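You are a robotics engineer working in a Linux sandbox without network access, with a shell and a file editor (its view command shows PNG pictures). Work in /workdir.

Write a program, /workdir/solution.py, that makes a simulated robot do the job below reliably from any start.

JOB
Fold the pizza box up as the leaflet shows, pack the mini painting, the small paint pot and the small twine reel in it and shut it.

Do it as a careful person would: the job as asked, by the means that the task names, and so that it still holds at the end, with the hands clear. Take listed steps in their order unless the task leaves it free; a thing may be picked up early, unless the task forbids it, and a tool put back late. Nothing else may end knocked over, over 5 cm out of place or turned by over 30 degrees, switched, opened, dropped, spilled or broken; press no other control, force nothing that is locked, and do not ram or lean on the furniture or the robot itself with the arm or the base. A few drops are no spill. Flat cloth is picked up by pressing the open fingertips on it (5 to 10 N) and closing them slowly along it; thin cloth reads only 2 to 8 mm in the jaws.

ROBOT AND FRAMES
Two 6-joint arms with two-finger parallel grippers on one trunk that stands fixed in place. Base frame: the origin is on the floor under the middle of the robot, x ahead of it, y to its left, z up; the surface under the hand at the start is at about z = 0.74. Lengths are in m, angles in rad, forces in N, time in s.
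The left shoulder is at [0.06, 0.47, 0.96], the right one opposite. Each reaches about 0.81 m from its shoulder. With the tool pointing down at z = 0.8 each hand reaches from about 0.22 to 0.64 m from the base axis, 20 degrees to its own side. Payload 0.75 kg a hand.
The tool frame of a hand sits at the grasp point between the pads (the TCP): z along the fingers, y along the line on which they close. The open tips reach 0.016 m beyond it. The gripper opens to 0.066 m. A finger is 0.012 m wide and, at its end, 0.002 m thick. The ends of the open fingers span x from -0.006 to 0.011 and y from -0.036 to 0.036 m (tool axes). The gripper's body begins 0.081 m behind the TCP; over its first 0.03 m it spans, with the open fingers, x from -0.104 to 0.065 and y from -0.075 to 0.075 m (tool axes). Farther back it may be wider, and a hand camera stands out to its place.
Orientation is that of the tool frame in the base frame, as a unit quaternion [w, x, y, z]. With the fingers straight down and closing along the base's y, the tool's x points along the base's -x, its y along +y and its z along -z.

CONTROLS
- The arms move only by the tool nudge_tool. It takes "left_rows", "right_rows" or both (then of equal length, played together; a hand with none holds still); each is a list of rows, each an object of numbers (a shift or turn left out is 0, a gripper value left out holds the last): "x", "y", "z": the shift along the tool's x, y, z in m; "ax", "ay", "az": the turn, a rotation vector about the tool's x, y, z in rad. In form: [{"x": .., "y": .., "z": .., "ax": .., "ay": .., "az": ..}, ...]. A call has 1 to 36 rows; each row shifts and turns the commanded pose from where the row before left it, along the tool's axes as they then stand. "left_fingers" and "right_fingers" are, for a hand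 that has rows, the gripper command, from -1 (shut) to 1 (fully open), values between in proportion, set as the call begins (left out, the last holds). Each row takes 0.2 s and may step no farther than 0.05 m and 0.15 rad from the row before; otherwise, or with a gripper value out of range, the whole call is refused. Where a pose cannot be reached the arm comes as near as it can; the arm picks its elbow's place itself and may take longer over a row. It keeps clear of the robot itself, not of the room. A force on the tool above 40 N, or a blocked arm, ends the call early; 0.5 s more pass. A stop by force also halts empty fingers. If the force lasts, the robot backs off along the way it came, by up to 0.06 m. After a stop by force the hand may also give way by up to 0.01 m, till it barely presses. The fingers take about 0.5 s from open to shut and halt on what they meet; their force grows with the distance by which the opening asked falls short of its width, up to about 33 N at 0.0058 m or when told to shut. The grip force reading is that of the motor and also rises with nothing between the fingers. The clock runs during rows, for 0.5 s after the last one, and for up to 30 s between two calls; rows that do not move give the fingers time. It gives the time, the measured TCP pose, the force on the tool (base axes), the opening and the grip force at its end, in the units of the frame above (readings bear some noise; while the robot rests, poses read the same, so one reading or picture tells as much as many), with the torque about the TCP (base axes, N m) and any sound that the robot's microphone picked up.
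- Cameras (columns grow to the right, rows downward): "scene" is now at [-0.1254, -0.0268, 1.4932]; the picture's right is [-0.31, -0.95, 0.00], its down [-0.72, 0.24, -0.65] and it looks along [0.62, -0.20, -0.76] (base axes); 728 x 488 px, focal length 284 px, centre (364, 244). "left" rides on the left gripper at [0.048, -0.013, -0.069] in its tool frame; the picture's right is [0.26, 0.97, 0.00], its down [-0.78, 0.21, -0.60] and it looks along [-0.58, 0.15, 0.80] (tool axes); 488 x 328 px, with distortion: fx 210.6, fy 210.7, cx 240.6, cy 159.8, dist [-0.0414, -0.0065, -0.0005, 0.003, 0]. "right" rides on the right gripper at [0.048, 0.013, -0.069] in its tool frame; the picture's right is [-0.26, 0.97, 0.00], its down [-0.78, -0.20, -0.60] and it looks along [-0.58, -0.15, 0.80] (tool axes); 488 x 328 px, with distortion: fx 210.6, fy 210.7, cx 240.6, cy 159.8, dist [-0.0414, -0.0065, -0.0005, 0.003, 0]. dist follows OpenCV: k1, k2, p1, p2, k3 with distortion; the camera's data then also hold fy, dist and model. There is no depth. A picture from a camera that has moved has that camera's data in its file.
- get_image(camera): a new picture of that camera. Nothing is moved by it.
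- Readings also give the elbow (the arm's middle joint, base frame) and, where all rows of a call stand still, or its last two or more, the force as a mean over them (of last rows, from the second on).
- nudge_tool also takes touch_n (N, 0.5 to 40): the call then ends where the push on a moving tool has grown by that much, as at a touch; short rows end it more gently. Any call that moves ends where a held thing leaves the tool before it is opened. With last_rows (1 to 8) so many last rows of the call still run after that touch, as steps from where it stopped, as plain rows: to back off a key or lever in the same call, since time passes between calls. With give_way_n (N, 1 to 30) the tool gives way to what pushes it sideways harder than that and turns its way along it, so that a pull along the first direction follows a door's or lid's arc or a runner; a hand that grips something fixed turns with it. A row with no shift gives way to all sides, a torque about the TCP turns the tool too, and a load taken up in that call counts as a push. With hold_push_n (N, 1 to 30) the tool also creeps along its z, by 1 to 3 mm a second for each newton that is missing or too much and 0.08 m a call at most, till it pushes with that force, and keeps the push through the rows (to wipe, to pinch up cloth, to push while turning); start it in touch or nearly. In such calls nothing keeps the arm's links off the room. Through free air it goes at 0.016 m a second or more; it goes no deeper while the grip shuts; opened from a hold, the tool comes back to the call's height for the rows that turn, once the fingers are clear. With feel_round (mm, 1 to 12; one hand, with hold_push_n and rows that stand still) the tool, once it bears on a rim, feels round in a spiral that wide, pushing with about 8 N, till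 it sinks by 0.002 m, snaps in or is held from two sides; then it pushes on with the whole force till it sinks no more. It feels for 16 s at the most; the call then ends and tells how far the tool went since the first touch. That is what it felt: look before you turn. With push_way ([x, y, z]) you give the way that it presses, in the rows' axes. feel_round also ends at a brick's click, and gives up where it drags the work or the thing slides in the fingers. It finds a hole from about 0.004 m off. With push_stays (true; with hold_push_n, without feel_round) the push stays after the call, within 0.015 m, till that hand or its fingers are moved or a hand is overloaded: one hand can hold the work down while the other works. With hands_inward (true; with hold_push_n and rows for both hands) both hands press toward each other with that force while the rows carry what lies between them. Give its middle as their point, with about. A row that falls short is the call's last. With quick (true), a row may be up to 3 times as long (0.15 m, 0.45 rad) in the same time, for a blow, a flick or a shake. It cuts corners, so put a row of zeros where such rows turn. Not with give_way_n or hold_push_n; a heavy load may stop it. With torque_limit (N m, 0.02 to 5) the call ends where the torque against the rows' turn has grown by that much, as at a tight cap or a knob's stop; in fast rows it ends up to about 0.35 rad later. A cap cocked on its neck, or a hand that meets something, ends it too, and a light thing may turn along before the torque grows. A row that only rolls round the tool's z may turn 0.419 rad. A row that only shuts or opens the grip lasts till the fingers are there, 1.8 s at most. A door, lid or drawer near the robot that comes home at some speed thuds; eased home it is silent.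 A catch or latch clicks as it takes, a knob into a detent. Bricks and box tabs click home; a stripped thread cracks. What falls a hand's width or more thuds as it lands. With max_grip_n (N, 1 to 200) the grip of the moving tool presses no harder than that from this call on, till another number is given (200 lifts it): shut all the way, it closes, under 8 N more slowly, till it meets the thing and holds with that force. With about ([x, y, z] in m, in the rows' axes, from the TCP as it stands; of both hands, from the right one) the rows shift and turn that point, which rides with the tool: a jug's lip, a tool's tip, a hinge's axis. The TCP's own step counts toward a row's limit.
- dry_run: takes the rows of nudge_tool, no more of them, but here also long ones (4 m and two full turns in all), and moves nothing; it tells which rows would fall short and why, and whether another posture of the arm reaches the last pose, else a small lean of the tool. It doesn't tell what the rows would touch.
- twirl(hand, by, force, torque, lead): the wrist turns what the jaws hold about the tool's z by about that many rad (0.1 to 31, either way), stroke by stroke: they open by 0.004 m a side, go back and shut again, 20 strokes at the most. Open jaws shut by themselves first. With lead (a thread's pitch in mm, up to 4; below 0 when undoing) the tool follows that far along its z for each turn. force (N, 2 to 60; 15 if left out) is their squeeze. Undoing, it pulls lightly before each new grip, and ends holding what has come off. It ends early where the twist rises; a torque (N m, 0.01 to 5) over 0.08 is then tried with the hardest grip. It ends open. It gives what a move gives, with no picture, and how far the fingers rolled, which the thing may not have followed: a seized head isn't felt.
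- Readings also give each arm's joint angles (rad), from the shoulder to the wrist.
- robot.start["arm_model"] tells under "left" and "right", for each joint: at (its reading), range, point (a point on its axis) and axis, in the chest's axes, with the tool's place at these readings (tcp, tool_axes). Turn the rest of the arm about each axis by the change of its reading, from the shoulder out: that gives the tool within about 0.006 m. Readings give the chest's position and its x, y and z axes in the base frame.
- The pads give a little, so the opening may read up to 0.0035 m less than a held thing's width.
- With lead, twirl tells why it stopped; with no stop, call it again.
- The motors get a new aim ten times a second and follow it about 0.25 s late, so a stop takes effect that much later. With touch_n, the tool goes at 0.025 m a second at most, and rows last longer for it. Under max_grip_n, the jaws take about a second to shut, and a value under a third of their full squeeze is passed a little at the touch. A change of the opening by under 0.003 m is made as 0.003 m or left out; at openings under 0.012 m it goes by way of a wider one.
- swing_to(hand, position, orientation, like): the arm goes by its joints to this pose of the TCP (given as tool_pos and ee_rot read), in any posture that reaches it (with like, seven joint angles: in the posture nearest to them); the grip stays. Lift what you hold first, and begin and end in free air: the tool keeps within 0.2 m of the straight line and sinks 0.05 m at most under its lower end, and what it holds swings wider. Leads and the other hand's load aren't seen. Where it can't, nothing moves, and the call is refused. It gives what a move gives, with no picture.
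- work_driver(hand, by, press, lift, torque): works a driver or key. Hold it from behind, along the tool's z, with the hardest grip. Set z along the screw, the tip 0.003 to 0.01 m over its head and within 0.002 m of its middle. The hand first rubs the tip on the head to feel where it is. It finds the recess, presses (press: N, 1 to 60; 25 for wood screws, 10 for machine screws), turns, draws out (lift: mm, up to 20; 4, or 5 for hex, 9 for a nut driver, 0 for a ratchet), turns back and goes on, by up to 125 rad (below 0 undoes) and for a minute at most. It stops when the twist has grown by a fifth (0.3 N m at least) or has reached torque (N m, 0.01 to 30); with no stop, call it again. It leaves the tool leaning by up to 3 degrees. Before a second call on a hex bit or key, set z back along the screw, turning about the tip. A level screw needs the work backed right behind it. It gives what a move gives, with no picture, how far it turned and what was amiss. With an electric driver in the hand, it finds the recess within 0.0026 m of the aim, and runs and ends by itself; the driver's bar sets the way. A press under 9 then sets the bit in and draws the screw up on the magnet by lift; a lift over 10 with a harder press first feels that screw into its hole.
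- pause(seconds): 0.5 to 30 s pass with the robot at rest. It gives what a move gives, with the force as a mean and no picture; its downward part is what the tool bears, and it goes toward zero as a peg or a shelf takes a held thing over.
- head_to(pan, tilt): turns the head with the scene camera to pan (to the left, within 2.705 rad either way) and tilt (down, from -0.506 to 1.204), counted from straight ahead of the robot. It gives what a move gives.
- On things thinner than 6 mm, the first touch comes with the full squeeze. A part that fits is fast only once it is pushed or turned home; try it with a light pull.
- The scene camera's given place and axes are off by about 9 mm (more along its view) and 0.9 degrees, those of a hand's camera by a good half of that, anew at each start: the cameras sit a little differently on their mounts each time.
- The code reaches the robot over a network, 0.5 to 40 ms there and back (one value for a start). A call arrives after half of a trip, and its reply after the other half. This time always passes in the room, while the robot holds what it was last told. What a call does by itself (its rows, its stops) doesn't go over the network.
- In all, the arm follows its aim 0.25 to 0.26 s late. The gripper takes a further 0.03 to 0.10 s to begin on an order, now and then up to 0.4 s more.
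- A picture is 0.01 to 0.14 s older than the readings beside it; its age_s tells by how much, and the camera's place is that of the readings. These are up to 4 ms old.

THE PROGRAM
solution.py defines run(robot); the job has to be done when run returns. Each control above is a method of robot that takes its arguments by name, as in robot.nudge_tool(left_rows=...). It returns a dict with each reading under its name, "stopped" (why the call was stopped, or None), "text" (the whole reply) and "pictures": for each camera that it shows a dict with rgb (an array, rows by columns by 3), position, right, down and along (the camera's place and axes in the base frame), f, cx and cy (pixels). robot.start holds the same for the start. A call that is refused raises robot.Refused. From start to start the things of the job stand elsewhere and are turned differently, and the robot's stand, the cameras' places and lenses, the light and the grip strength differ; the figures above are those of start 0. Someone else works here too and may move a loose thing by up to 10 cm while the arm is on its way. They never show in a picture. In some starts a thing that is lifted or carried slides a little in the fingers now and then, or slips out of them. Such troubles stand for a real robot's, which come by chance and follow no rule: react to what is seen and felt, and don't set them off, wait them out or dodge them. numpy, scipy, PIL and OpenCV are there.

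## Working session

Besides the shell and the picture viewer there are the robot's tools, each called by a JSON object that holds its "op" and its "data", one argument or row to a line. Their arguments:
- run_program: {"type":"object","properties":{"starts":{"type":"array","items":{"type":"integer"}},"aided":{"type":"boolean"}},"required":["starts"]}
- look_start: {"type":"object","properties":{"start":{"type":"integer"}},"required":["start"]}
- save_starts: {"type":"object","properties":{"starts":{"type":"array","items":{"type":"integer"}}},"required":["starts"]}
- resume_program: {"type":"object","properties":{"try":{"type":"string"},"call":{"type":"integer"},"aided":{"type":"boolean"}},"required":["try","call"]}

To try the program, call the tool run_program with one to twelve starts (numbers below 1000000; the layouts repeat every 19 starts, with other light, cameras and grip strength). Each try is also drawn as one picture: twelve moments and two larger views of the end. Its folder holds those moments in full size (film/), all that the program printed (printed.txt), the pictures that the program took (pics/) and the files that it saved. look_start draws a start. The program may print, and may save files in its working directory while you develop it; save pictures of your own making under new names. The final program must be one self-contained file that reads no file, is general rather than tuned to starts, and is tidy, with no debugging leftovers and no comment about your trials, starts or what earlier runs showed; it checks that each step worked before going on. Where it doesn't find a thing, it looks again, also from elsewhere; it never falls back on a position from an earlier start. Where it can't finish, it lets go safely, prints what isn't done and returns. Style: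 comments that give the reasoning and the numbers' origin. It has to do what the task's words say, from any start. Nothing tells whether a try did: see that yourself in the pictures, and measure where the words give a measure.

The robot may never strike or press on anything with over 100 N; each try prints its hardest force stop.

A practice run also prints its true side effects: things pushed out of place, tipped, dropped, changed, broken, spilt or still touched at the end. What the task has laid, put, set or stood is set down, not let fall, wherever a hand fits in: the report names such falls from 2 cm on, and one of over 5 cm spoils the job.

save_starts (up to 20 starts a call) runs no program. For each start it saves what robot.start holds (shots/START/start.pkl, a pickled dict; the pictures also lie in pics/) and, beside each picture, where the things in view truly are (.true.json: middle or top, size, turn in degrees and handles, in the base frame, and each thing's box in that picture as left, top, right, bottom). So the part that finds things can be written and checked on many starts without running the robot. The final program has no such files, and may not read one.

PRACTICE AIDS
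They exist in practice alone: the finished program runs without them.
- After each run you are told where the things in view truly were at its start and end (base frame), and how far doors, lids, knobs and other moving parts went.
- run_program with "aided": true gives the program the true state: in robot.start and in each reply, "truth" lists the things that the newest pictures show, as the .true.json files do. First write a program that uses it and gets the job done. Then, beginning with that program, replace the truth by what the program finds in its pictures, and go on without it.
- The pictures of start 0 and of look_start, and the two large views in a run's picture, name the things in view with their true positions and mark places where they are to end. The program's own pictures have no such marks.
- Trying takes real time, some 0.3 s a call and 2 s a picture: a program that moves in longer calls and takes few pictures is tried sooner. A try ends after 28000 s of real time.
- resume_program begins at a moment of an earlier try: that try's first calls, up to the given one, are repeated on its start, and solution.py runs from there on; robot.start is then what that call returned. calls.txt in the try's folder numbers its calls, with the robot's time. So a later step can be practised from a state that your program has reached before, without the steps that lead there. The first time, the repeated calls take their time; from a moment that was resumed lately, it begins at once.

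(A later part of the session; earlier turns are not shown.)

{"op": "run_program", "data": {
  "starts": [0],
  "aided": true
}}

```text
start 0: the program ran to its end; ended at 12 s after 13 calls; force stops 0; side effects: none; picture: runs/003_start0/film.png
truly, at the start (base frame, m): pizza box middle [0.372, -0.217, 0.741], turned -175.0 degrees; mini painting middle [0.451, 0.087, 0.752], turned -99.0 degrees; pizza box inside top [0.373, -0.219, 0.743], turned -175.0 degrees; small paint pot middle [0.362, 0.102, 0.754], turned -99.0 degrees; small twine reel middle [0.285, 0.115, 0.754], turned -99.0 degrees; kit tray middle [0.372, 0.1, 0.745], turned -99.0 degrees; pizza box inner wall middle [0.356, -0.043, 0.741], turned to 0.0 degrees (shut 90.0, open 0.0); pizza box wall top middle [0.359, -0.07, 0.741], turned to -0.0 degrees (shut 90.0, open 0.0); pizza box front wall middle [0.361, -0.097, 0.741], turned to -0.0 degrees (shut 90.0, open 0.0); pizza box right front ear middle [0.246, -0.106, 0.741], turned to -0.0 degrees (shut 90.0, open 0.0); pizza box left front ear middle [0.476, -0.085, 0.741], turned to -0.0 degrees (shut 90.0, open 0.0); pizza box right side middle [0.257, -0.228, 0.741], turned to 0.0 degrees (shut 90.0, open 0.0); pizza box right back ear middle [0.269, -0.348, 0.741], turned to 0.0 degrees (shut 90.0, open 0.0); pizza box back wall middle [0.384, -0.338, 0.741], turned to -0.0 degrees (shut 90.0, open 0.0); pizza box left side middle [0.488, -0.207, 0.741], turned to 0.0 degrees (shut 90.0, open 0.0); pizza box left back ear middle [0.499, -0.326, 0.741], turned to 0.0 degrees (shut 90.0, open 0.0)
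truly, at the end (base frame, m): pizza box middle [0.372, -0.217, 0.741], turned -175.0 degrees; mini painting middle [0.451, 0.087, 0.752], turned -99.0 degrees; pizza box inside top [0.373, -0.219, 0.743], turned -175.0 degrees; small paint pot middle [0.362, 0.102, 0.754], turned -99.0 degrees; small twine reel middle [0.285, 0.115, 0.754], turned -99.0 degrees; yellow t-shirt middle [0.515, 0.355, 0.762], its own corners (two of the hem, then the upper outer ends) [[0.565, 0.379, 0.743], [0.511, 0.35, 0.742], [0.482, 0.417, 0.741], [0.559, 0.24, 0.741]], the middle of its top edge [0.47, 0.32, 0.742], 22% lying open; pizza box right lid wing middle [0.289, -0.466, 0.741], turned to 0.0 degrees (shut 90.0, open 0.0); pizza box lid flap middle [0.405, -0.563, 0.741], turned to 0.0 degrees (shut 90.0, open 0.0); pizza box lid middle [0.394, -0.453, 0.741], turned to 0.0 degrees (shut 90.0, open 0.0); kit tray middle [0.372, 0.1, 0.745], turned -99.0 degrees; pizza box right back ear middle [0.269, -0.348, 0.741], turned to 0.0 degrees (shut 90.0, open 0.0); pizza box left lid wing middle [0.5, -0.446, 0.741], turned to 0.0 degrees (shut 90.0, open 0.0); pizza box back wall middle [0.384, -0.338, 0.741], turned to -0.0 degrees (shut 90.0, open 0.0)
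truly, parts that move: pizza box inner wall turns from 90 (shut) to 0 (open) degrees: 0 at the start, 0 to 0 on the way, 0 at the end; pizza box wall top turns from 90 (shut) to 0 (open) degrees: -0 at the start, -0 to -0 on the way, -0 at the end; pizza box front wall turns from 90 (shut) to 0 (open) degrees: -0 at the start, -0 to -0 on the way, -0 at the end; pizza box right front ear turns from 90 (shut) to 0 (open) degrees: -0 at the start, -0 to -0 on the way, -0 at the end; pizza box left front ear turns from 90 (shut) to 0 (open) degrees: -0 at the start, -0 to -0 on the way, -0 at the end; pizza box right side turns from 90 (shut) to 0 (open) degrees: 0 at the start, 0 to 0 on the way, 0 at the end; pizza box right back ear turns from 90 (shut) to 0 (open) degrees: 0 at the start, 0 to 0 on the way, 0 at the end; pizza box back wall turns from 90 (shut) to 0 (open) degrees: -0 at the start, -0 to -0 on the way, -0 at the end
.372, 0.1, 0.745], 'size': [0.11, 0.27, 0.011], 'yaw': -99.0, 'tilt': 0, 'foot_top_z': [0.74, 0.751]}, {'name': 'pizza box right back ear', 'centre': [0.269, -0.348, 0.741], 'handles': [[0.275, -0.368, 0.741]], 'moves': 'turns', 'axis': [-1.0, -0.09, 0.0], 'pivot': [0.265, -0.321, 0.741], 'now': 0.0, 'shut_open': [90.0, 0.0]}, {'name': 'pizza box left lid wing', 'centre': [0.5, -0.446, 0.741], 'handles': [[0.514, -0.455, 0.741]], 'moves': 'turns', 'axis': [0.09, -1.0, 0.0], 'pivot': [0.481, -0.445, 0.741], 'now': 0.0, 'shut_open': [90.0, 0.0]}, {'name': 'pizza box back wall', 'centre': [0.384, -0.338, 0.741], 'moves': 'turns', 'axis': [-1.0, -0.09, 0.0], 'pivot': [0.381, -0.313, 0.741], 'now': -0.0, 'shut_open': [90.0, 0.0]}], 'pictures': {'scene': {'position': array([-0.1254, -0.0268,  1.4932]), 'right': array([-0.3117, -0.9502,  0.    ]),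 'down': array([-0.7213,  0.2367, -0.6509]), 'along': array([ 0.6185, -0.2029, -0.7592]), 'f': 283.6, 'cx': 364.0, 'cy': 244.0, 'age_s': 0.124, 'rgb': array([[[ 87,  85,  88],
        [ 94,  93,  94],
        [ 94,  93,  93],
        ...,
        [131, 130, 125],
        [130, 130, 124],
        [132, 131, 125]],

       [[ 80,  80,  80],
        [ 86,  86,  85],
        [ 87,  86,  86],
        ...,
        [127, 127, 120],
        [127, 126, 121],
        [129, 129, 123]],

       [[ 78,  77,  75],
        [ 79,  76,  74],
        [ 80,  77,  75],
        ...,
        [127, 127, 121],
        [127, 125, 121],
        [128, 127, 123]],

       ...,

       [[ 42,  43,  44],
        [ 43,  44,  44],
        [ 43,  43,  44],
        ...,
        [154, 148, 136],
        [156, 152, 138],
        [156, 151, 138]],

       [[ 40,  41,  41],
        [ 42,  43,  42],
        [ 44,  45,  44],
        ...,
        [154, 149, 135],
        [155, 151, 137],
        [156, 151, 137]],

       [[ 38,  40,  41],
        [ 41,  42,  41],
        [ 43,  44,  43],
        ...,
        [156, 151, 137],
        [155, 151, 137],
        [155, 149, 135]]], shape=(488, 728, 3), dtype=uint8)}}}
['Refused', '__class__', '__delattr__', '__dict__', '__dir__', '__doc__', '__eq__', '__firstlineno__', '__format__', '__ge__', '__getattr__', '__getattribute__', '__getstate__', '__gt__', '__hash__', '__init__', '__init_subclass__', '__le__', '__lt__', '__module__', '__ne__', '__new__', '__reduce__', '__reduce_ex__', '__repr__', '__setattr__', '__sizeof__', '__static_attributes__', '__str__', '__subclasshook__', '__weakref__', '_answer', '_n', 'start']
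```

```bash
cd /workdir; ls -R runs/003_start0; cat runs/003_start0/calls.txt | cut -c1-300; head -c 5000 runs/003_start0/printed.txt; python3 -c "
import cv2,glob,numpy as np
fs=sorted(glob.glob('runs/003_start0/pics/*right.png'))
print(fs)
ims=[cv2.resize(cv2.imread(f)[::-1,::-1],None,fx=2,fy=2,interpolation=cv2.INTER_CUBIC) for f in fs[-5:]]
cv2.imwrite('tmp/a.png',np.vstack([np.hstack(ims[1:3]),np.hstack(ims[3:5])]))
"
```

```text
runs/003_start0:
calls.txt
film
film.png
pics
printed.txt
solution.py

runs/003_start0/film:
00_0s.png
01_0s.png
02_6s.png
03_6s.png
04_6s.png
05_12s.png
06_12s.png
07_12s.png
08_12s.png
09_12s.png
10_12s.png
11_12s.png

runs/003_start0/pics:
000_left.json
000_left.png
000_right.json
000_right.png
000_scene.json
000_scene.png
003_right.json
003_right.png
005_right.json
005_right.png
008_right.json
008_right.png
010_right.json
010_right.png
012_right.json
012_right.png
015_scene.json
015_scene.png
1 2.1 s nudge_tool
2 3.6 s nudge_tool
3 3.6 s get_image
4 4.8 s nudge_tool
5 4.8 s get_image
6 6.1 s nudge_tool
7 6.1 s get_image
8 7.4 s nudge_tool
9 7.5 s get_image
10 8.8 s nudge_tool
11 8.8 s get_image
12 11.6 s nudge_tool
13 11.6 s get_image
left [0.35 0.35 1.05] time: 2.1
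left_tool_pos: [0.3535, 0.35, 1.0515]
left_ee_rot: [-0.002, -0.001, 1.0, -0.005]
left_contact_force: [6.0, -1.7, 1.6]
left_ft_torque: [-0.01, -0.23, 0.01]
left_width: 0.066
left_grip_force: 0.0
left_joint angles: [0.382, -0.14, 0.0, 1.758, 0.01, 1.524, 0.382]
left_elbow: [0.0759, 0.464, 1.2651]
right_tool_pos: [0.3084, -0.1724, 1.065]
right_ee_rot: [-0.004, -0.002, 1.0, -0.004]
right_contact_force: [1.7, 2.2, 1.0]
right_ft_torque: [-0.1, 0.2, 0.03]
right_width: 0.066
right_grip_force: 0.1
right_joint angles: [0.874, 0.105, 0.0, 1.424, 0.002, 1.627, 0.869]
right_elbow: [0.1182, -0.4009, 1.2519]
left joints allow a turn about the tool's z of: [3.316, -2.618]
chest position: [0.0, -0.0001, 0.9601]
chest axes: [[1.0, 0.0, 0.0], [0.0, 1.0, 0.0], [0.0, 0.0, 1.0]]
head pan, tilt: [-0.318, 0.862] ['stopped', 'text', 'time', 'left_tool_pos', 'left_ee_rot', 'left_contact_force', 'left_ft_torque', 'left_width', 'left_grip_force', 'left_joint angles', 'left_elbow', 'right_tool_pos', 'right_ee_rot', 'right_contact_force', 'right_ft_torque', 'right_width', 'right_grip_force', 'right_joint angles', 'right_elbow', "left joints allow a turn about the tool's z of", 'chest position', 'chest axes', 'head pan, tilt', 'truth', 'pictures'] []
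right [ 0.42 -0.2   0.95] time: 3.6
left_tool_pos: [0.3528, 0.3498, 1.0511]
left_ee_rot: [-0.003, 0.0, 1.0, -0.005]
left_contact_force: [5.8, -2.5, 1.7]
left_ft_torque: [0.01, -0.22, 0.03]
left_width: 0.066
left_grip_force: 0.1
left_joint angles: [0.382, -0.14, 0.0, 1.759, 0.012, 1.524, 0.38]
left_elbow: [0.0759, 0.464, 1.2651]
right_tool_pos: [0.4182, -0.1971, 0.9546]
right_ee_rot: [0.246, 0.001, 0.969, 0.004]
right_contact_force: [1.7, 0.3, 3.2]
right_ft_torque: [-0.08, 0.07, -0.1]
right_width: 0.066
right_grip_force: 0.0
right_joint angles: [0.801, 0.143, 0.0, 1.833, -0.463, 0.855, 1.054]
right_elbow: [0.131, -0.3969, 1.2479]
right joints allow a turn about the tool's z of: [1.92, -4.014]
chest position: [0.0, -0.0001, 0.9601]
chest axes: [[1.0, 0.0, 0.0], [0.0, 1.0, 0.0], [0.0, 0.0, 1.0]]
head pan, tilt: [-0.318, 0.862] ['stopped', 'text', 'time', 'left_tool_pos', 'left_ee_rot', 'left_contact_force', 'left_ft_torque', 'left_width', 'left_grip_force', 'left_joint angles', 'left_elbow', 'right_tool_pos', 'right_ee_rot', 'right_contact_force', 'right_ft_torque', 'right_width', 'right_grip_force', 'right_joint angles', 'right_elbow', "right joints allow a turn about the tool's z of", 'chest position', 'chest axes', 'head pan, tilt', 'truth', 'pictures'] []
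taken
right [ 0.5  -0.13  0.93] time: 4.8
left_tool_pos: [0.3526, 0.3499, 1.051]
left_ee_rot: [-0.003, 0.0, 1.0, -0.005]
left_contact_force: [6.3, -2.9, 1.9]
left_ft_torque: [-0.01, -0.19, 0.02]
left_width: 0.066
left_grip_force: 0.1
left_joint angles: [0.382, -0.14, 0.0, 1.759, 0.012, 1.524, 0.38]
left_elbow: [0.0759, 0.464, 1.2651]
right_tool_pos: [0.4977, -0.1312, 0.9298]
right_ee_rot: [0.245, -0.002, 0.97, 0.0]
right_contact_force: [-6.4, -7.1, -1.0]
right_ft_torque: [0.1, -0.14, 0.09]
right_width: 0.066
right_grip_force: 0.0
right_joint angles: [0.778, 0.497, 0.0, 1.375, -0.421, 0.946, 0.967]
right_elbow: [0.199, -0.3329, 1.1949]
right joints allow a turn about the tool's z of: [2.094, -4.014]
chest position: [0.0, -0.0001, 0.9601]
chest axes: [[1.0, 0.0, 0.0], [0.0, 1.0, 0.0], [0.0, 0.0, 1.0]]
head pan, tilt: [-0.318, 0.862] ['stopped', 'text', 'time', 'left_tool_pos', 'left_ee_rot', 'left_contact_force', 'left_ft_torque', 'left_width', 'left_grip_force', 'left_joint angles', 'left_elbow', 'right_tool_pos', 'right_ee_rot', 'right_contact_force', 'right_ft_torque', 'right_width', 'right_grip_force', 'right_joint angles', 'right_elbow', "right joints allow a turn about the tool's z of", 'chest position', 'chest axes', 'head pan, tilt', 'truth', 'pictures'] []
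taken
right [ 0.5  -0.26  0.93] time: 6.1
left_tool_pos: [0.3524, 0.35, 1.0509]
left_ee_rot: [-0.003, 0.0, 1.0, -0.005]
left_contact_force: [6.0, -2.4, 1.6]
left_ft_torque: [0.02, -0.18, 0.04]
left_width: 0.066
left_grip_force: 0.0
left_joint angles: [0.382, -0.141, 0.0, 1.761, 0.012, 1.524, 0.38]
left_elbow: [0.0759, 0.464, 1.2651]
right_tool_pos: [0.5013, -0.2577, 0.9258]
right_ee_rot: [0.238, 0.0, 0.971, -0.004]
right_contact_force: [8.9, 4.5, -1.7]
right_ft_torque: [-0.16, 0.11, -0.05]
right_width: 0.066
right_grip_force: 0.1
right_joint angles: [0.55, 0.276, 0.0, 1.742, -0.374, 0.747, 0.777]
right_elbow: [0.1779, -0.3968, 1.232]
right joints allow a turn about the tool's z of: [2.269, -3.84]
chest position: [0.0, -0.0001, 0.9601]
chest axes: [[1.0, 0.0, 0.0], [0.0, 1.0, 0.0], [0.0, 0.0, 1.0]]
head pan, tilt: [-0.318, 0.862] ['stopped', 'text', 'time', 'left_tool_pos', 'left_ee_rot', 'left_contact_force', 'left_ft_torque', 'left_width', 'left_grip_force', 'left_joint angles', 'left_elbow', 'right_tool_pos', 'right_ee_rot', 'right_contact_force', 'right_ft_torque', 'right_width', 'right_grip_force', 'right_joint angles', 'right_elbow', "right joi['runs/003_start0/pics/000_right.png', 'runs/003_start0/pics/003_right.png', 'runs/003_start0/pics/005_right.png', 'runs/003_start0/pics/008_right.png', 'runs/003_start0/pics/010_right.png', 'runs/003_start0/pics/012_right.png']
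```

View /workdir/tmp/a.png

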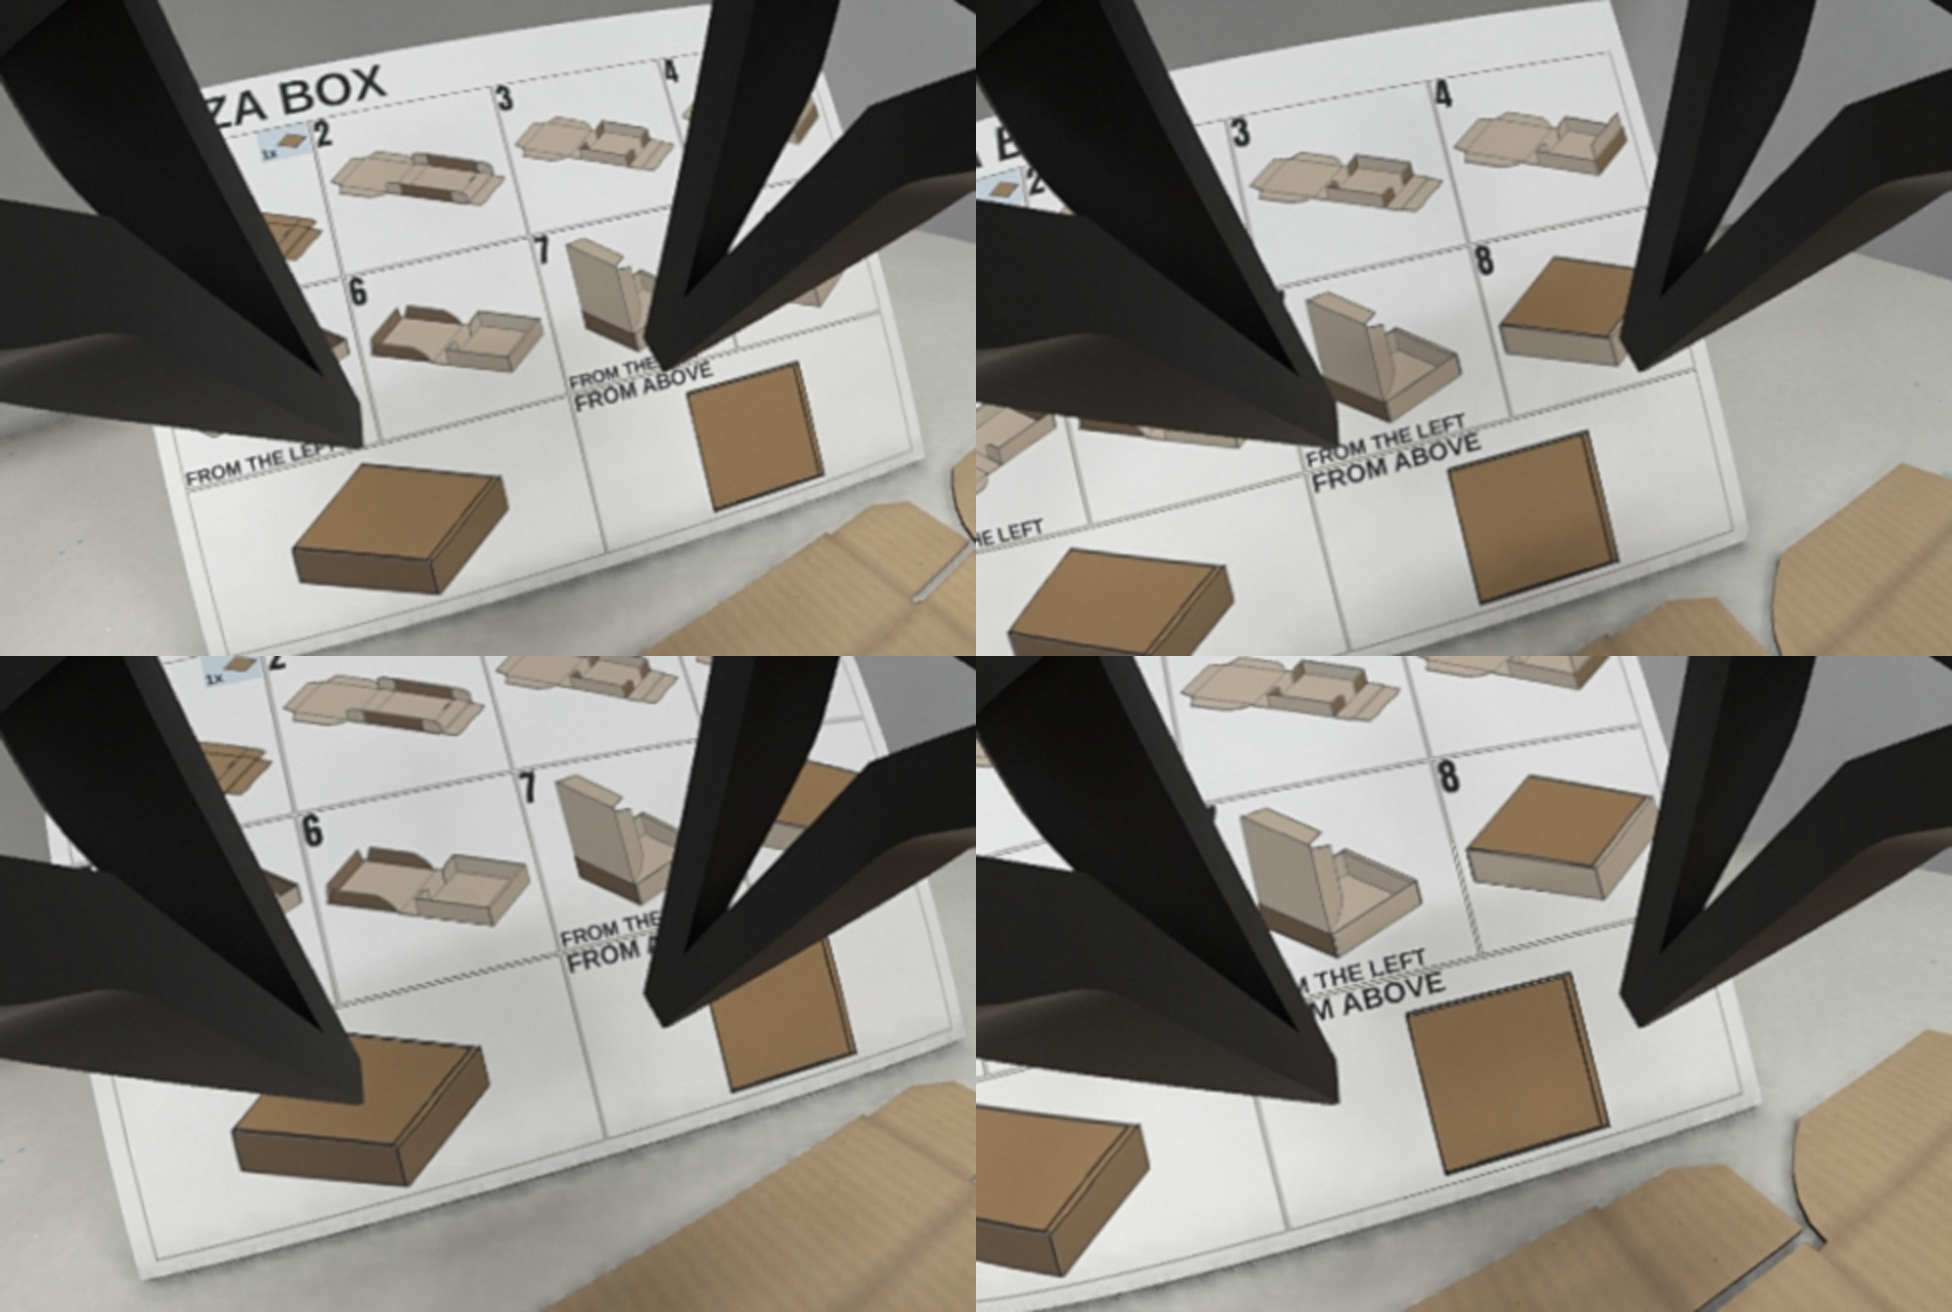

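```bash
cd /workdir; python3 -c "import mujoco" ; which gcc g++ cc; cat > dev.py <<'EOF'
import numpy as np, pickle, os
from scipy.spatial.transform import Rotation as Rot
np.set_printoptions(precision=4,suppress=True,linewidth=200)
def q2R(q): return Rot.from_quat([q[1],q[2],q[3],q[0]]).as_matrix()
DOWN=np.diag([-1.,1,-1])
Rx=lambda a:Rot.from_euler('x',a,degrees=True).as_matrix()
Ry=lambda a:Rot.from_euler('y',a,degrees=True).as_matrix()
Rz=lambda a:Rot.from_euler('z',a,degrees=True).as_matrix()
EOF
cat > solution.py <<'EOF'
import numpy as np, pickle, os, sys, time
print(os.getcwd(), os.listdir('.'), __file__)
sys.path.insert(0,'/workdir')
from dev import *
def run(robot):
    st=robot.start
    log=[]
    cmd={h:(np.array(st[h+'_tool_pos']),q2R(st[h+'_ee_rot'])) for h in ('left','right')}
    def go(h,p,R,**k):
        p0,R0=cmd[h]; p=np.array(p,float)
        rv=Rot.from_matrix(R0.T@R).as_rotvec()
        n=int(max(1,np.ceil(np.linalg.norm(p-p0)/0.04),np.ceil(np.linalg.norm(rv)/0.12)))
        rows=[];Rc=R0
        for i in range(n):
            d=Rc.T@(p-p0)/n
            rows.append(dict(x=d[0],y=d[1],z=d[2],ax=rv[0]/n,ay=rv[1]/n,az=rv[2]/n))
            Rc=Rc@Rot.from_rotvec(rv/n).as_matrix()
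        rows=[{a:float(b) for a,b in r.items()} for r in rows]
        t=time.time()
        r=robot.nudge_tool(**{h+'_rows':rows},**k)
        cmd[h]=(p,R)
        print(h,p,'err',(np.array(r[h+'_tool_pos'])-p)*1000,np.degrees(Rot.from_matrix(q2R(r[h+'_ee_rot'])@R.T).as_rotvec()),r[h+'_contact_force'],r['stopped'],len(r['truth']),round(time.time()-t,2))
        log.append(r)
        return r
    def pic(c):
        t=time.time()
        r=robot.get_image(camera=c); log.append(r); print('pic',time.time()-t,list(r.keys()))
    go('left',[0.35,0.35,1.05],DOWN)
    for (x,y,z,a,w) in [(0.40,-0.2,0.95,25,0),(0.40,-0.4,0.95,25,0),(0.36,-0.1,0.85,20,0),(0.45,-0.1,0.85,20,0),(0.45,-0.3,0.85,20,0),(0.36,-0.3,0.85,20,0),(0.36,-0.5,0.85,20,0),(0.48,-0.5,0.85,20,0),(0.35,-0.25,0.9,0,0),(0.35,-0.25,0.9,0,90),(0.35,-0.25,0.9,0,-90)]:
        go('right',[x,y,z],Rz(w)@Ry(a)@DOWN)
        pic('right')
    go('right',[0.35,-0.25,0.9],DOWN)
    for i in range(10):
        go('right',[0.35+0.001*i,-0.25,0.9],DOWN)
    for i in range(10):
        go('right',[0.36-0.001*i,-0.25,0.9],DOWN)
    for i in range(5):
        go('right',[0.35,-0.25,0.9],DOWN)
    r=robot.pause(seconds=3); print(r['text'])
    go('right',[0.35,-0.25,0.9],DOWN,right_fingers=-1)
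    go('right',[0.35,-0.25,0.9],DOWN)
    pic('right')
    go('right',[0.3,-0.55,1.1],DOWN)
    pic('scene')
    pickle.dump(log,open('log.pkl','wb'))
EOF
```

```text
which: no gcc in (/usr/local/sbin:/usr/local/bin:/usr/sbin:/usr/bin:/sbin:/bin)
which: no g++ in (/usr/local/sbin:/usr/local/bin:/usr/sbin:/usr/bin:/sbin:/bin)
which: no cc in (/usr/local/sbin:/usr/local/bin:/usr/sbin:/usr/bin:/sbin:/bin)
```

{"op": "run_program", "data": {
  "starts": [0],
  "aided": true
}}

```text
start 0: the program ran to its end; ended at 54 s after 55 calls; force stops 0; side effects: none; picture: runs/004_start0/film.png
truly, at the start (base frame, m): pizza box middle [0.372, -0.217, 0.741], turned -175.0 degrees; mini painting middle [0.451, 0.087, 0.752], turned -99.0 degrees; pizza box inside top [0.373, -0.219, 0.743], turned -175.0 degrees; small paint pot middle [0.362, 0.102, 0.754], turned -99.0 degrees; small twine reel middle [0.285, 0.115, 0.754], turned -99.0 degrees; kit tray middle [0.372, 0.1, 0.745], turned -99.0 degrees; pizza box inner wall middle [0.356, -0.043, 0.741], turned to 0.0 degrees (shut 90.0, open 0.0); pizza box wall top middle [0.359, -0.07, 0.741], turned to -0.0 degrees (shut 90.0, open 0.0); pizza box front wall middle [0.361, -0.097, 0.741], turned to -0.0 degrees (shut 90.0, open 0.0); pizza box right front ear middle [0.246, -0.106, 0.741], turned to -0.0 degrees (shut 90.0, open 0.0); pizza box left front ear middle [0.476, -0.085, 0.741], turned to -0.0 degrees (shut 90.0, open 0.0); pizza box right side middle [0.257, -0.228, 0.741], turned to 0.0 degrees (shut 90.0, open 0.0); pizza box right back ear middle [0.269, -0.348, 0.741], turned to 0.0 degrees (shut 90.0, open 0.0); pizza box back wall middle [0.384, -0.338, 0.741], turned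 to -0.0 degrees (shut 90.0, open 0.0); pizza box left side middle [0.488, -0.207, 0.741], turned to 0.0 degrees (shut 90.0, open 0.0); pizza box left back ear middle [0.499, -0.326, 0.741], turned to 0.0 degrees (shut 90.0, open 0.0)
truly, at the end (base frame, m): pizza box middle [0.372, -0.217, 0.741], turned -175.0 degrees; mini painting middle [0.451, 0.087, 0.752], turned -99.0 degrees; pizza box inside top [0.373, -0.219, 0.743], turned -175.0 degrees; small paint pot middle [0.362, 0.102, 0.754], turned -99.0 degrees; small twine reel middle [0.285, 0.115, 0.754], turned -99.0 degrees; yellow t-shirt middle [0.515, 0.355, 0.762], its own corners (two of the hem, then the upper outer ends) [[0.565, 0.379, 0.743], [0.511, 0.35, 0.742], [0.482, 0.417, 0.741], [0.559, 0.24, 0.741]], the middle of its top edge [0.47, 0.32, 0.742], 22% lying open; pizza box right lid wing middle [0.289, -0.466, 0.741], turned to 0.0 degrees (shut 90.0, open 0.0); pizza box lid flap middle [0.405, -0.563, 0.741], turned to 0.0 degrees (shut 90.0, open 0.0); pizza box lid middle [0.394, -0.453, 0.741], turned to 0.0 degrees (shut 90.0, open 0.0); kit tray middle [0.372, 0.1, 0.745], turned -99.0 degrees; pizza box right back ear middle [0.269, -0.348, 0.741], turned to 0.0 degrees (shut 90.0, open 0.0); pizza box left lid wing middle [0.5, -0.446, 0.741], turned to 0.0 degrees (shut 90.0, open 0.0); pizza box back wall middle [0.384, -0.338, 0.741], turned to -0.0 degrees (shut 90.0, open 0.0)
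truly, parts that move: pizza box inner wall turns from 90 (shut) to 0 (open) degrees: 0 at the start, 0 to 0 on the way, 0 at the end; pizza box wall top turns from 90 (shut) to 0 (open) degrees: -0 at the start, -0 to -0 on the way, -0 at the end; pizza box front wall turns from 90 (shut) to 0 (open) degrees: -0 at the start, -0 to -0 on the way, -0 at the end; pizza box right front ear turns from 90 (shut) to 0 (open) degrees: -0 at the start, -0 to -0 on the way, -0 at the end; pizza box left front ear turns from 90 (shut) to 0 (open) degrees: -0 at the start, -0 to -0 on the way, -0 at the end; pizza box right side turns from 90 (shut) to 0 (open) degrees: 0 at the start, 0 to 0 on the way, 0 at the end; pizza box right back ear turns from 90 (shut) to 0 (open) degrees: 0 at the start, 0 to 0 on the way, 0 at the end; pizza box back wall turns from 90 (shut) to 0 (open) degrees: -0 at the start, -0 to -0 on the way, -0 at the end
  0.9  ] err [ 1.2 -0.4  1. ] [0.1146 0.     0.1146] [0.3, -0.3, 0.0] None 16 1.85
right [ 0.356 -0.25   0.9  ] err [ 2.2 -0.4  0.9] [0.1146 0.1146 0.1146] [-0.4, -0.7, 0.1] None 16 0.2
right [ 0.355 -0.25   0.9  ] err [2.8 0.  0.8] [0.1146 0.1146 0.2292] [4.2, 4.0, 0.8] None 16 0.21
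right [ 0.354 -0.25   0.9  ] err [ 3.4 -0.3  0.4] [0.1146 0.1146 0.2292] [5.6, 3.1, 0.6] None 16 0.23
right [ 0.353 -0.25   0.9  ] err [ 2.6 -0.6 -0.7] [0.     0.3438 0.2292] [6.5, 3.3, 0.3] None 16 0.21
right [ 0.352 -0.25   0.9  ] err [ 1.7  0.2 -1.5] [-0.1146  0.4584  0.2292] [6.8, 4.9, 0.0] None 16 0.37
right [ 0.351 -0.25   0.9  ] err [ 2.4  0.  -2. ] [-0.1146  0.4584  0.2292] [6.2, 4.8, -0.5] None 16 0.22
right [ 0.35 -0.25  0.9 ] err [ 2.3 -0.3 -2.7] [-0.2292  0.573   0.2292] [6.8, 4.1, -1.5] None 16 0.23
right [ 0.35 -0.25  0.9 ] err [ 2.2 -0.4 -2.8] [-0.2292  0.573   0.2292] [7.1, 4.1, -0.9] None 16 0.23
right [ 0.35 -0.25  0.9 ] err [ 2.1 -0.4 -2.8] [-0.2292  0.573   0.2292] [6.4, 4.7, -1.6] None 16 0.22
right [ 0.35 -0.25  0.9 ] err [ 2.  -0.5 -2.8] [-0.2292  0.573   0.2292] [6.4, 4.9, -2.0] None 16 0.22
right [ 0.35 -0.25  0.9 ] err [ 2.  -0.5 -2.8] [-0.2292  0.573   0.2292] [5.0, 4.4, -1.0] None 16 0.21
time: 49.8
left_tool_pos: [0.3509, 0.3509, 1.0514]
left_ee_rot: [-0.003, -0.001, 1.0, -0.005]
left_contact_force: [0.2, -0.7, 0.4]
left_mean force: [1.07, -0.48, -0.11]
left_ft_torque: [0.0, -0.03, -0.01]
left_width: 0.066
left_grip_force: 0.1
left_joint angles: [0.38, -0.145, 0.0, 1.763, 0.012, 1.527, 0.382]
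left_elbow: [0.0739, 0.4639, 1.2651]
right_tool_pos: [0.3512, -0.2509, 0.8971]
right_ee_rot: [-0.005, -0.002, 1.0, -0.002]
right_contact_force: [4.7, 3.6, -1.3]
right_mean force: [5.56, 4.05, -1.26]
right_ft_torque: [-0.07, 0.05, 0.05]
right_width: 0.066
right_grip_force: 0.0
right_joint angles: [0.642, 0.161, 0.0, 1.932, 0.005, 1.059, 0.635]
right_elbow: [0.1462, -0.406, 1.2469]
chest position: [0.0, -0.0001, 0.9601]
chest axes: [[1.0, 0.0, 0.0], [0.0, 1.0, 0.0], [0.0, 0.0, 1.0]]
head pan, tilt: [-0.318, 0.862]
right [ 0.35 -0.25  0.9 ] err [ 1.8 -0.4 -2.7] [-0.2292  0.4584 -0.2292] [4.0, 3.6, -2.2] None 16 0.44
right [ 0.35 -0.25  0.9 ] err [ 1.7 -0.5 -2.7] [-0.2292  0.4584 -0.2292] [4.1, 4.4, -1.5] None 16 0.22
pic 0.3405437469482422 ['stopped', 'text', 'taken', 'truth', 'pictures']
right [ 0.3  -0.55  1.1 ] err [-2.3 -2.8 -4.7] [ 0.9167  0.2292 -0.2292] [-4.7, 0.5, -5.3] None 13 0.77
pic 0.6544113159179688 ['stopped', 'text', 'taken', 'truth', 'pictures']
```

```bash
cd /workdir; ls runs/004_start0; head -50 runs/004_start0/printed.txt | cut -c1-200; python3 -c "
import cv2,glob,numpy as np
fs=sorted(glob.glob('runs/004_start0/pics/*right.png'))
print(fs)
ims=[cv2.imread(f) for f in fs[1:]]
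cv2.imwrite('tmp/a.png',np.vstack([np.hstack(ims[i*4:i*4+4]) for i in range(3)]))
"
```

```text
calls.txt
film
film.png
log.pkl
pics
printed.txt
solution.py
/workdir/runs/004_start0 ['.link', 'solution.py', 'printed.txt', 'pics'] solution.py
left [0.35 0.35 1.05] err [ 3.8 -0.3  1.1] [-0.4584  0.2292  0.2292] [6.1, -1.9, 1.6] None 16 0.7
right [ 0.4  -0.2   0.95] err [-0.2 -2.4  0.6] [-0.0744 -0.1785 -0.3355] [-9.3, -6.2, -2.2] None 16 0.43
pic 0.3960239887237549 ['stopped', 'text', 'taken', 'truth', 'pictures']
right [ 0.4  -0.4   0.95] err [ 1.5  1.6 -8.1] [ 0.5346  1.1267 -0.2359] [10.1, 1.6, 0.2] None 16 0.42
pic 0.26131749153137207 ['stopped', 'text', 'taken', 'truth', 'pictures']
right [ 0.36 -0.1   0.85] err [-0.6  3.6  2. ] [-0.166   0.0359  0.3783] [-8.3, -7.9, 0.8] None 16 0.54
pic 0.36641478538513184 ['stopped', 'text', 'taken', 'truth', 'pictures']
right [ 0.45 -0.1   0.85] err [ 4.2  0.8 -0.5] [-0.1527  0.2816 -0.2059] [-12.1, -10.0, -0.2] None 16 0.31
pic 0.2588183879852295 ['stopped', 'text', 'taken', 'truth', 'pictures']
right [ 0.45 -0.3   0.85] err [ -1.9  -1.2 -10.5] [-0.0597  1.3167 -0.3385] [11.7, 3.9, -2.1] None 16 0.43
pic 0.2723045349121094 ['stopped', 'text', 'taken', 'truth', 'pictures']
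right [ 0.36 -0.3   0.85] err [-0.1 -0.6 -2.6] [-0.186   0.866   0.2656] [8.1, 3.3, -2.6] None 16 0.32
pic 0.2511866092681885 ['stopped', 'text', 'taken', 'truth', 'pictures']
right [ 0.36 -0.5   0.85] err [ 0.   3.5 -4.5] [ 0.7697  0.8453 -0.252 ] [6.3, -0.4, -2.3] None 16 0.4
pic 0.3487894535064697 ['stopped', 'text', 'taken', 'truth', 'pictures']
right [ 0.48 -0.5   0.85] err [-4.1  1.4  0.2] [0.717  0.3944 0.1063] [-8.3, 0.7, 0.8] None 16 0.37
pic 0.27156901359558105 ['stopped', 'text', 'taken', 'truth', 'pictures']
right [ 0.35 -0.25  0.9 ] err [-1.9  0.  -5. ] [0.     1.0313 0.1146] [6.6, 4.9, -1.7] None 16 0.68
pic 0.28908681869506836 ['stopped', 'text', 'taken', 'truth', 'pictures']
right [ 0.35 -0.25  0.9 ] err [-1.8 -1.3 -4.6] [-0.4862  0.8104 -0.3242] [2.1, 1.9, -2.0] None 16 0.9
pic 0.4008934497833252 ['stopped', 'text', 'taken', 'truth', 'pictures']
right [ 0.35 -0.25  0.9 ] err [-0.3 -0.1 -3.8] [-0.2429  0.4049  0.081 ] [0.0, 1.2, -1.2] None 16 1.56
pic 0.45604872703552246 ['stopped', 'text', 'taken', 'truth', 'pictures']
right [ 0.35 -0.25  0.9 ] err [-0.4 -0.2 -3.5] [-0.1146  0.4584  0.1146] [3.9, 3.2, -0.6] None 16 0.85
right [ 0.35 -0.25  0.9 ] err [-0.3 -0.2 -3.5] [-0.1146  0.4584  0.1146] [2.7, 3.3, -0.6] None 16 0.19
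right [ 0.351 -0.25   0.9  ] err [-1.3 -0.2 -3.4] [-0.1146  0.4584  0.1146] [2.8, 2.5, -2.9] None 16 0.2
right [ 0.352 -0.25   0.9  ] err [-2.  -1.2 -3.5] [-0.1146  0.4584  0.1146] [-0.3, 0.9, -2.6] None 16 0.18
right [ 0.353 -0.25   0.9  ] err [-2.3 -1.7 -3.1] [-0.1146  0.4584  0.1146] [-2.4, -1.8, -2.9] None 16 0.31
right [ 0.354 -0.25   0.9  ] err [-2.5 -1.3 -2.5] [0.     0.3438 0.1146] [-2.1, -1.0, -2.6] None 16 0.2
right [ 0.355 -0.25   0.9  ] err [-2.4 -2.  -2. ] [0.1146 0.2292 0.2292] [-4.2, -3.9, -2.1] None 16 0.22
right [ 0.356 -0.25   0.9  ] err [-1.7 -0.7 -0.5] [0.1146 0.1146 0.2292] [-6.0, -4.5, -1.4] None 16 0.2
right [ 0.357 -0.25   0.9  ] err [-1.  -0.9 -0.1] [0.1146 0.1146 0.2292] [-6.8, -5.5, -0.4] None 16 0.2
right [ 0.358 -0.25   0.9  ] err [-1.9 -0.8  0. ] [0.1146 0.1146 0.2292] [-5.8, -3.4, -0.8] None 16 0.2
right [ 0.359 -0.25   0.9  ] err [-1.8 -0.7  0.2] [0.1146 0.1146 0.2292] [-5.9, -3.8, -1.5] None 16 0.2
right [ 0.36 -0.25  0.9 ] err [-1.9 -0.7  0.8] [0.1146 0.1146 0.2292] [-5.9, -4.3, -1.6] None 16 0.29
right [ 0.359 -0.25   0.9  ] err [-0.8 -0.6  0.9] [0.1146 0.     0.2292] [-6.3, -3.6, -1.1] None 16 0.19
right [ 0.358 -0.25   0.9  ] err [ 0.3 -0.5  1. ] [0.1146 0.     0.2292] [-2.8, -1.6, 0.3] None 16 0.19
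right [ 0.357 -0.25   0.9  ] err [ 1.2 -0.4  1. ] [0.1146 0.     0.1146] [0.3, -0.3, 0.0] None 16 1.85
right [ 0.356 -0.25   0.9  ] err [ 2.2 -0.4  0.9] [0.1146 0.1146 0.1146] [-0.4, -0.7, 0.1] None 16 0.2
right [ 0.355 -0.25   0.9  ] err [2.8 0.  0.8] [0.1146 0.1146 0.2292] [4.2, 4.0, 0.8] None 16 0.21
right [ 0.354 -0.25   0.9  ] err [ 3.4 -0.3  0.4] [0.1146 0.1146 0.2292] [5.6, 3.1, 0.6] None 16 0.23
right [ 0.353 -0.25   0.9  ] err [ 2.6 -0.6 -0.7] [0.     0.3438 0.2292] [6.5, 3.3, 0.3] None 16 0.21
right [ 0.352 -0.25   0.9  ] err [ 1.7  0.2 -1.5] [-0.1146  0.4584  0.2292] [6.8, 4.9, 0.0] None 16 0.37
right [ 0.351 -0.25   0.9  ] err [ 2.4  0.  -2. ] [-0.1146  0.4584  0.2292] [6.2, 4.8, -0.5] None 16 0.22
right [ 0.35 -0.25  0.9 ] err [ 2.3 -0.3 -2.7] [-0.2292  0.573   0.2292] [6.8, 4.1, -1.5] None 16 0.23
right [ 0.35 -0.25  0.9 ] err [ 2.2 -0.4 -2.8] [-0.2292  0.573   0.2292] [7.1, 4.1, -0.9] None 16 0.23
right [ 0.35 -0.25  0.9 ] err [ 2.1 -0.4 -2.8] [-0.2292  0.573   0.2292] [6.4, 4.7, -1.6] None 16 0.22
right [ 0.35 -0.25  0.9 ] err [ 2.  -0.5 -2.8] [-0.2292  0.573   0.2292] [6.4, 4.9, -2.0] None 16 0.22
right [ 0.35 -0.25  0.9 ] err [ 2.  -0.5 -2.8] [-0.2292  0.573   0.2292] [5.0, 4.4, -1.0] None 16 0.21
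['runs/004_start0/pics/000_right.png', 'runs/004_start0/pics/003_right.png', 'runs/004_start0/pics/005_right.png', 'runs/004_start0/pics/008_right.png', 'runs/004_start0/pics/010_right.png', 'runs/004_start0/pics/012_right.png', 'runs/004_start0/pics/014_right.png', 'runs/004_start0/pics/017_right.png', 'runs/004_start0/pics/019_right.png', 'runs/004_start0/pics/021_right.png', 'runs/004_start0/pics/024_right.png', 'runs/004_start0/pics/027_right.png', 'runs/004_start0/pics/061_right.png']
```

View /workdir/tmp/a.png

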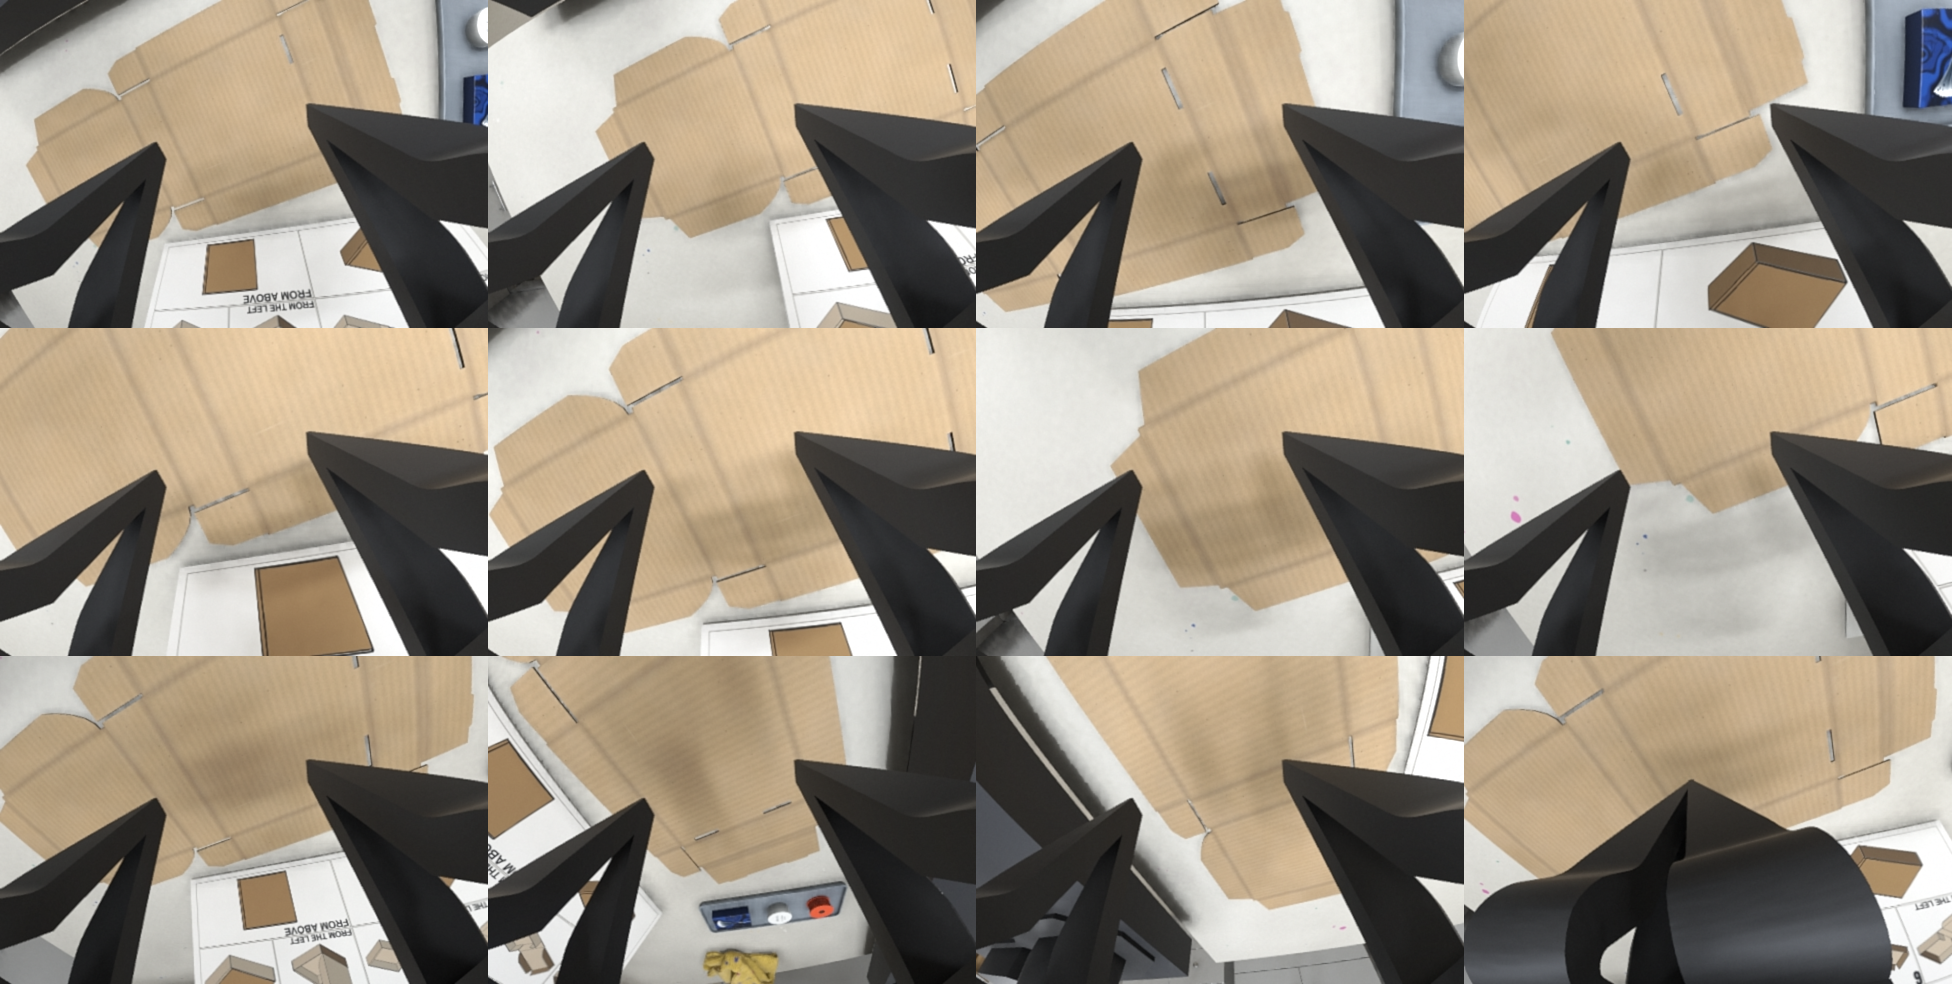

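```bash
cd /workdir; cat >> dev.py <<'EOF'
import cv2
def cam_of(p):
    R=np.array([p['right'],p['down'],p['along']],float).T
    U,_,Vt=np.linalg.svd(R); R=U@Vt
    K=np.array([[p['f'],0,p['cx']],[0,p.get('fy',p['f']),p['cy']],[0,0,1.]])
    return dict(R=R,t=np.array(p['position'],float),K=K,D=np.array(p.get('dist',np.zeros(5)),float))
def proj(c,P):
    Q=(np.asarray(P,float)-c['t'])@c['R']
    z=np.maximum(Q[...,2],1e-3)
    x=Q[...,0]/z;y=Q[...,1]/z
    k1,k2,p1,p2,k3=c['D']; r2=np.minimum(x*x+y*y,3.0)
    g=1+k1*r2+k2*r2*r2+k3*r2**3
    xd=x*g+2*p1*x*y+p2*(r2+2*x*x); yd=y*g+p1*(r2+2*y*y)+2*p2*x*y
    K=c['K']
    return np.stack([K[0,0]*xd+K[0,2],K[1,1]*yd+K[1,2]],-1)
def rect(img,c,o,yaw,ur,vr,res=0.0005,z=0.743):
    # columns: -v (front at left), rows: -u (far at top)
    us=np.arange(ur[1],ur[0],-res); vs=np.arange(vr[1],vr[0],-res)
    U,V=np.meshgrid(us,vs,indexing='ij')
    P=np.stack([U,V,0*U],-1)@Rz(yaw).T+[o[0],o[1],z]
    m=proj(c,P).astype(np.float32)
    return cv2.remap(img,m[...,0],m[...,1],cv2.INTER_CUBIC)
EOF
python3 -c "
from dev import *
log=pickle.load(open('runs/004_start0/log.pkl','rb'))
T={}
for r in log:
    for t in r['truth']: T[t['name']]=t
o=np.array([0.372,-0.217,0.741])
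for n,t in T.items():
    if n.startswith('pizza'):
        f=lambda p:(np.round((np.array(p)-o)@Rz(5)*1000,1))
        print(n,{k:(f(v) if k in('centre','pivot','handles','top') else v) for k,v in t.items() if k in('centre','pivot','handles','top','axis')})
ims=[]
for r in log:
    for c,p in r['pictures'].items():
        ims.append(rect(p['rgb'][...,::-1].copy(),cam_of(p),o,5,(-0.17,0.17),(-0.40,0.23),0.001))
cv2.imwrite('tmp/a.png',np.vstack([np.hstack(ims[i*3:i*3+3]) for i in range(4)]))
cv2.imwrite('tmp/b.png',cv2.resize(ims[-1],None,fx=2,fy=2))
"
```

```text
pizza box {'centre': array([0., 0., 0.])}
pizza box inside {'top': array([ 0.8, -2.1,  2. ])}
pizza box right side {'centre': array([-115.5,   -0.9,    0. ]), 'axis': [-0.09, 1.0, 0.0], 'pivot': array([-91.4,  -1. ,   0. ])}
pizza box right front ear {'centre': array([-115.8,  121.6,    0. ]), 'handles': array([[-111.8,  144.3,    0. ]]), 'axis': [1.0, 0.09, 0.0], 'pivot': array([-116.4,   92.5,    0. ])}
pizza box front wall {'centre': array([ -0.5, 120.5,   0. ]), 'axis': [1.0, 0.09, 0.0], 'pivot': array([-0.6, 96.4,  0. ])}
pizza box wall top {'centre': array([ -0.1, 147.6,   0. ]), 'axis': [1.0, 0.09, 0.0], 'pivot': array([ -0.4, 144.6,   0. ])}
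pizza box inner wall {'centre': array([ -0.8, 174.7,   0. ]), 'handles': array([[ -0.4, 190.8,   0. ]]), 'axis': [1.0, 0.09, 0.0], 'pivot': array([ -0.9, 150.6,   0. ])}
pizza box right back ear {'centre': array([-114. , -121.5,    0. ]), 'handles': array([[-109.8, -142. ,    0. ]]), 'axis': [-1.0, -0.09, 0.0], 'pivot': array([-115.7,  -94.3,    0. ])}
pizza box back wall {'centre': array([   1.4, -121.6,    0. ]), 'axis': [-1.0, -0.09, 0.0], 'pivot': array([  0.6, -96.4,   0. ])}
pizza box left side {'centre': array([116.4,  -0.1,   0. ]), 'axis': [0.09, -1.0, 0.0], 'pivot': array([92.3, -0. ,  0. ])}
pizza box left front ear {'centre': array([115.1, 122.4,   0. ]), 'handles': array([[105.1, 145.4,   0. ]]), 'axis': [1.0, 0.09, 0.0], 'pivot': array([115.6,  93.3,   0. ])}
pizza box left back ear {'centre': array([ 117. , -119.7,    0. ]), 'handles': array([[ 107.1, -140.9,    0. ]]), 'axis': [-1.0, -0.09, 0.0], 'pivot': array([117.4, -92.6,   0. ])}
pizza box lid {'centre': array([   1.3, -237. ,    0. ]), 'axis': [-1.0, -0.09, 0.0], 'pivot': array([   1.4, -144.7,    0. ])}
pizza box left lid wing {'centre': array([ 107.6, -239.3,    0. ]), 'handles': array([[ 120.7, -249.5,    0. ]]), 'axis': [0.09, -1.0, 0.0], 'pivot': array([  88.7, -236.6,    0. ])}
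pizza box right lid wing {'centre': array([-104.4, -240.8,    0. ]), 'handles': array([[-117.4, -251.7,    0. ]]), 'axis': [-0.09, 1.0, 0.0], 'pivot': array([ -85. , -237.5,    0. ])}
pizza box lid flap {'centre': array([   2.7, -347.6,    0. ]), 'handles': array([[   2.7, -359.6,    0. ]]), 'axis': [-1.0, -0.09, 0.0], 'pivot': array([   2.5, -327.5,    0. ])}
```

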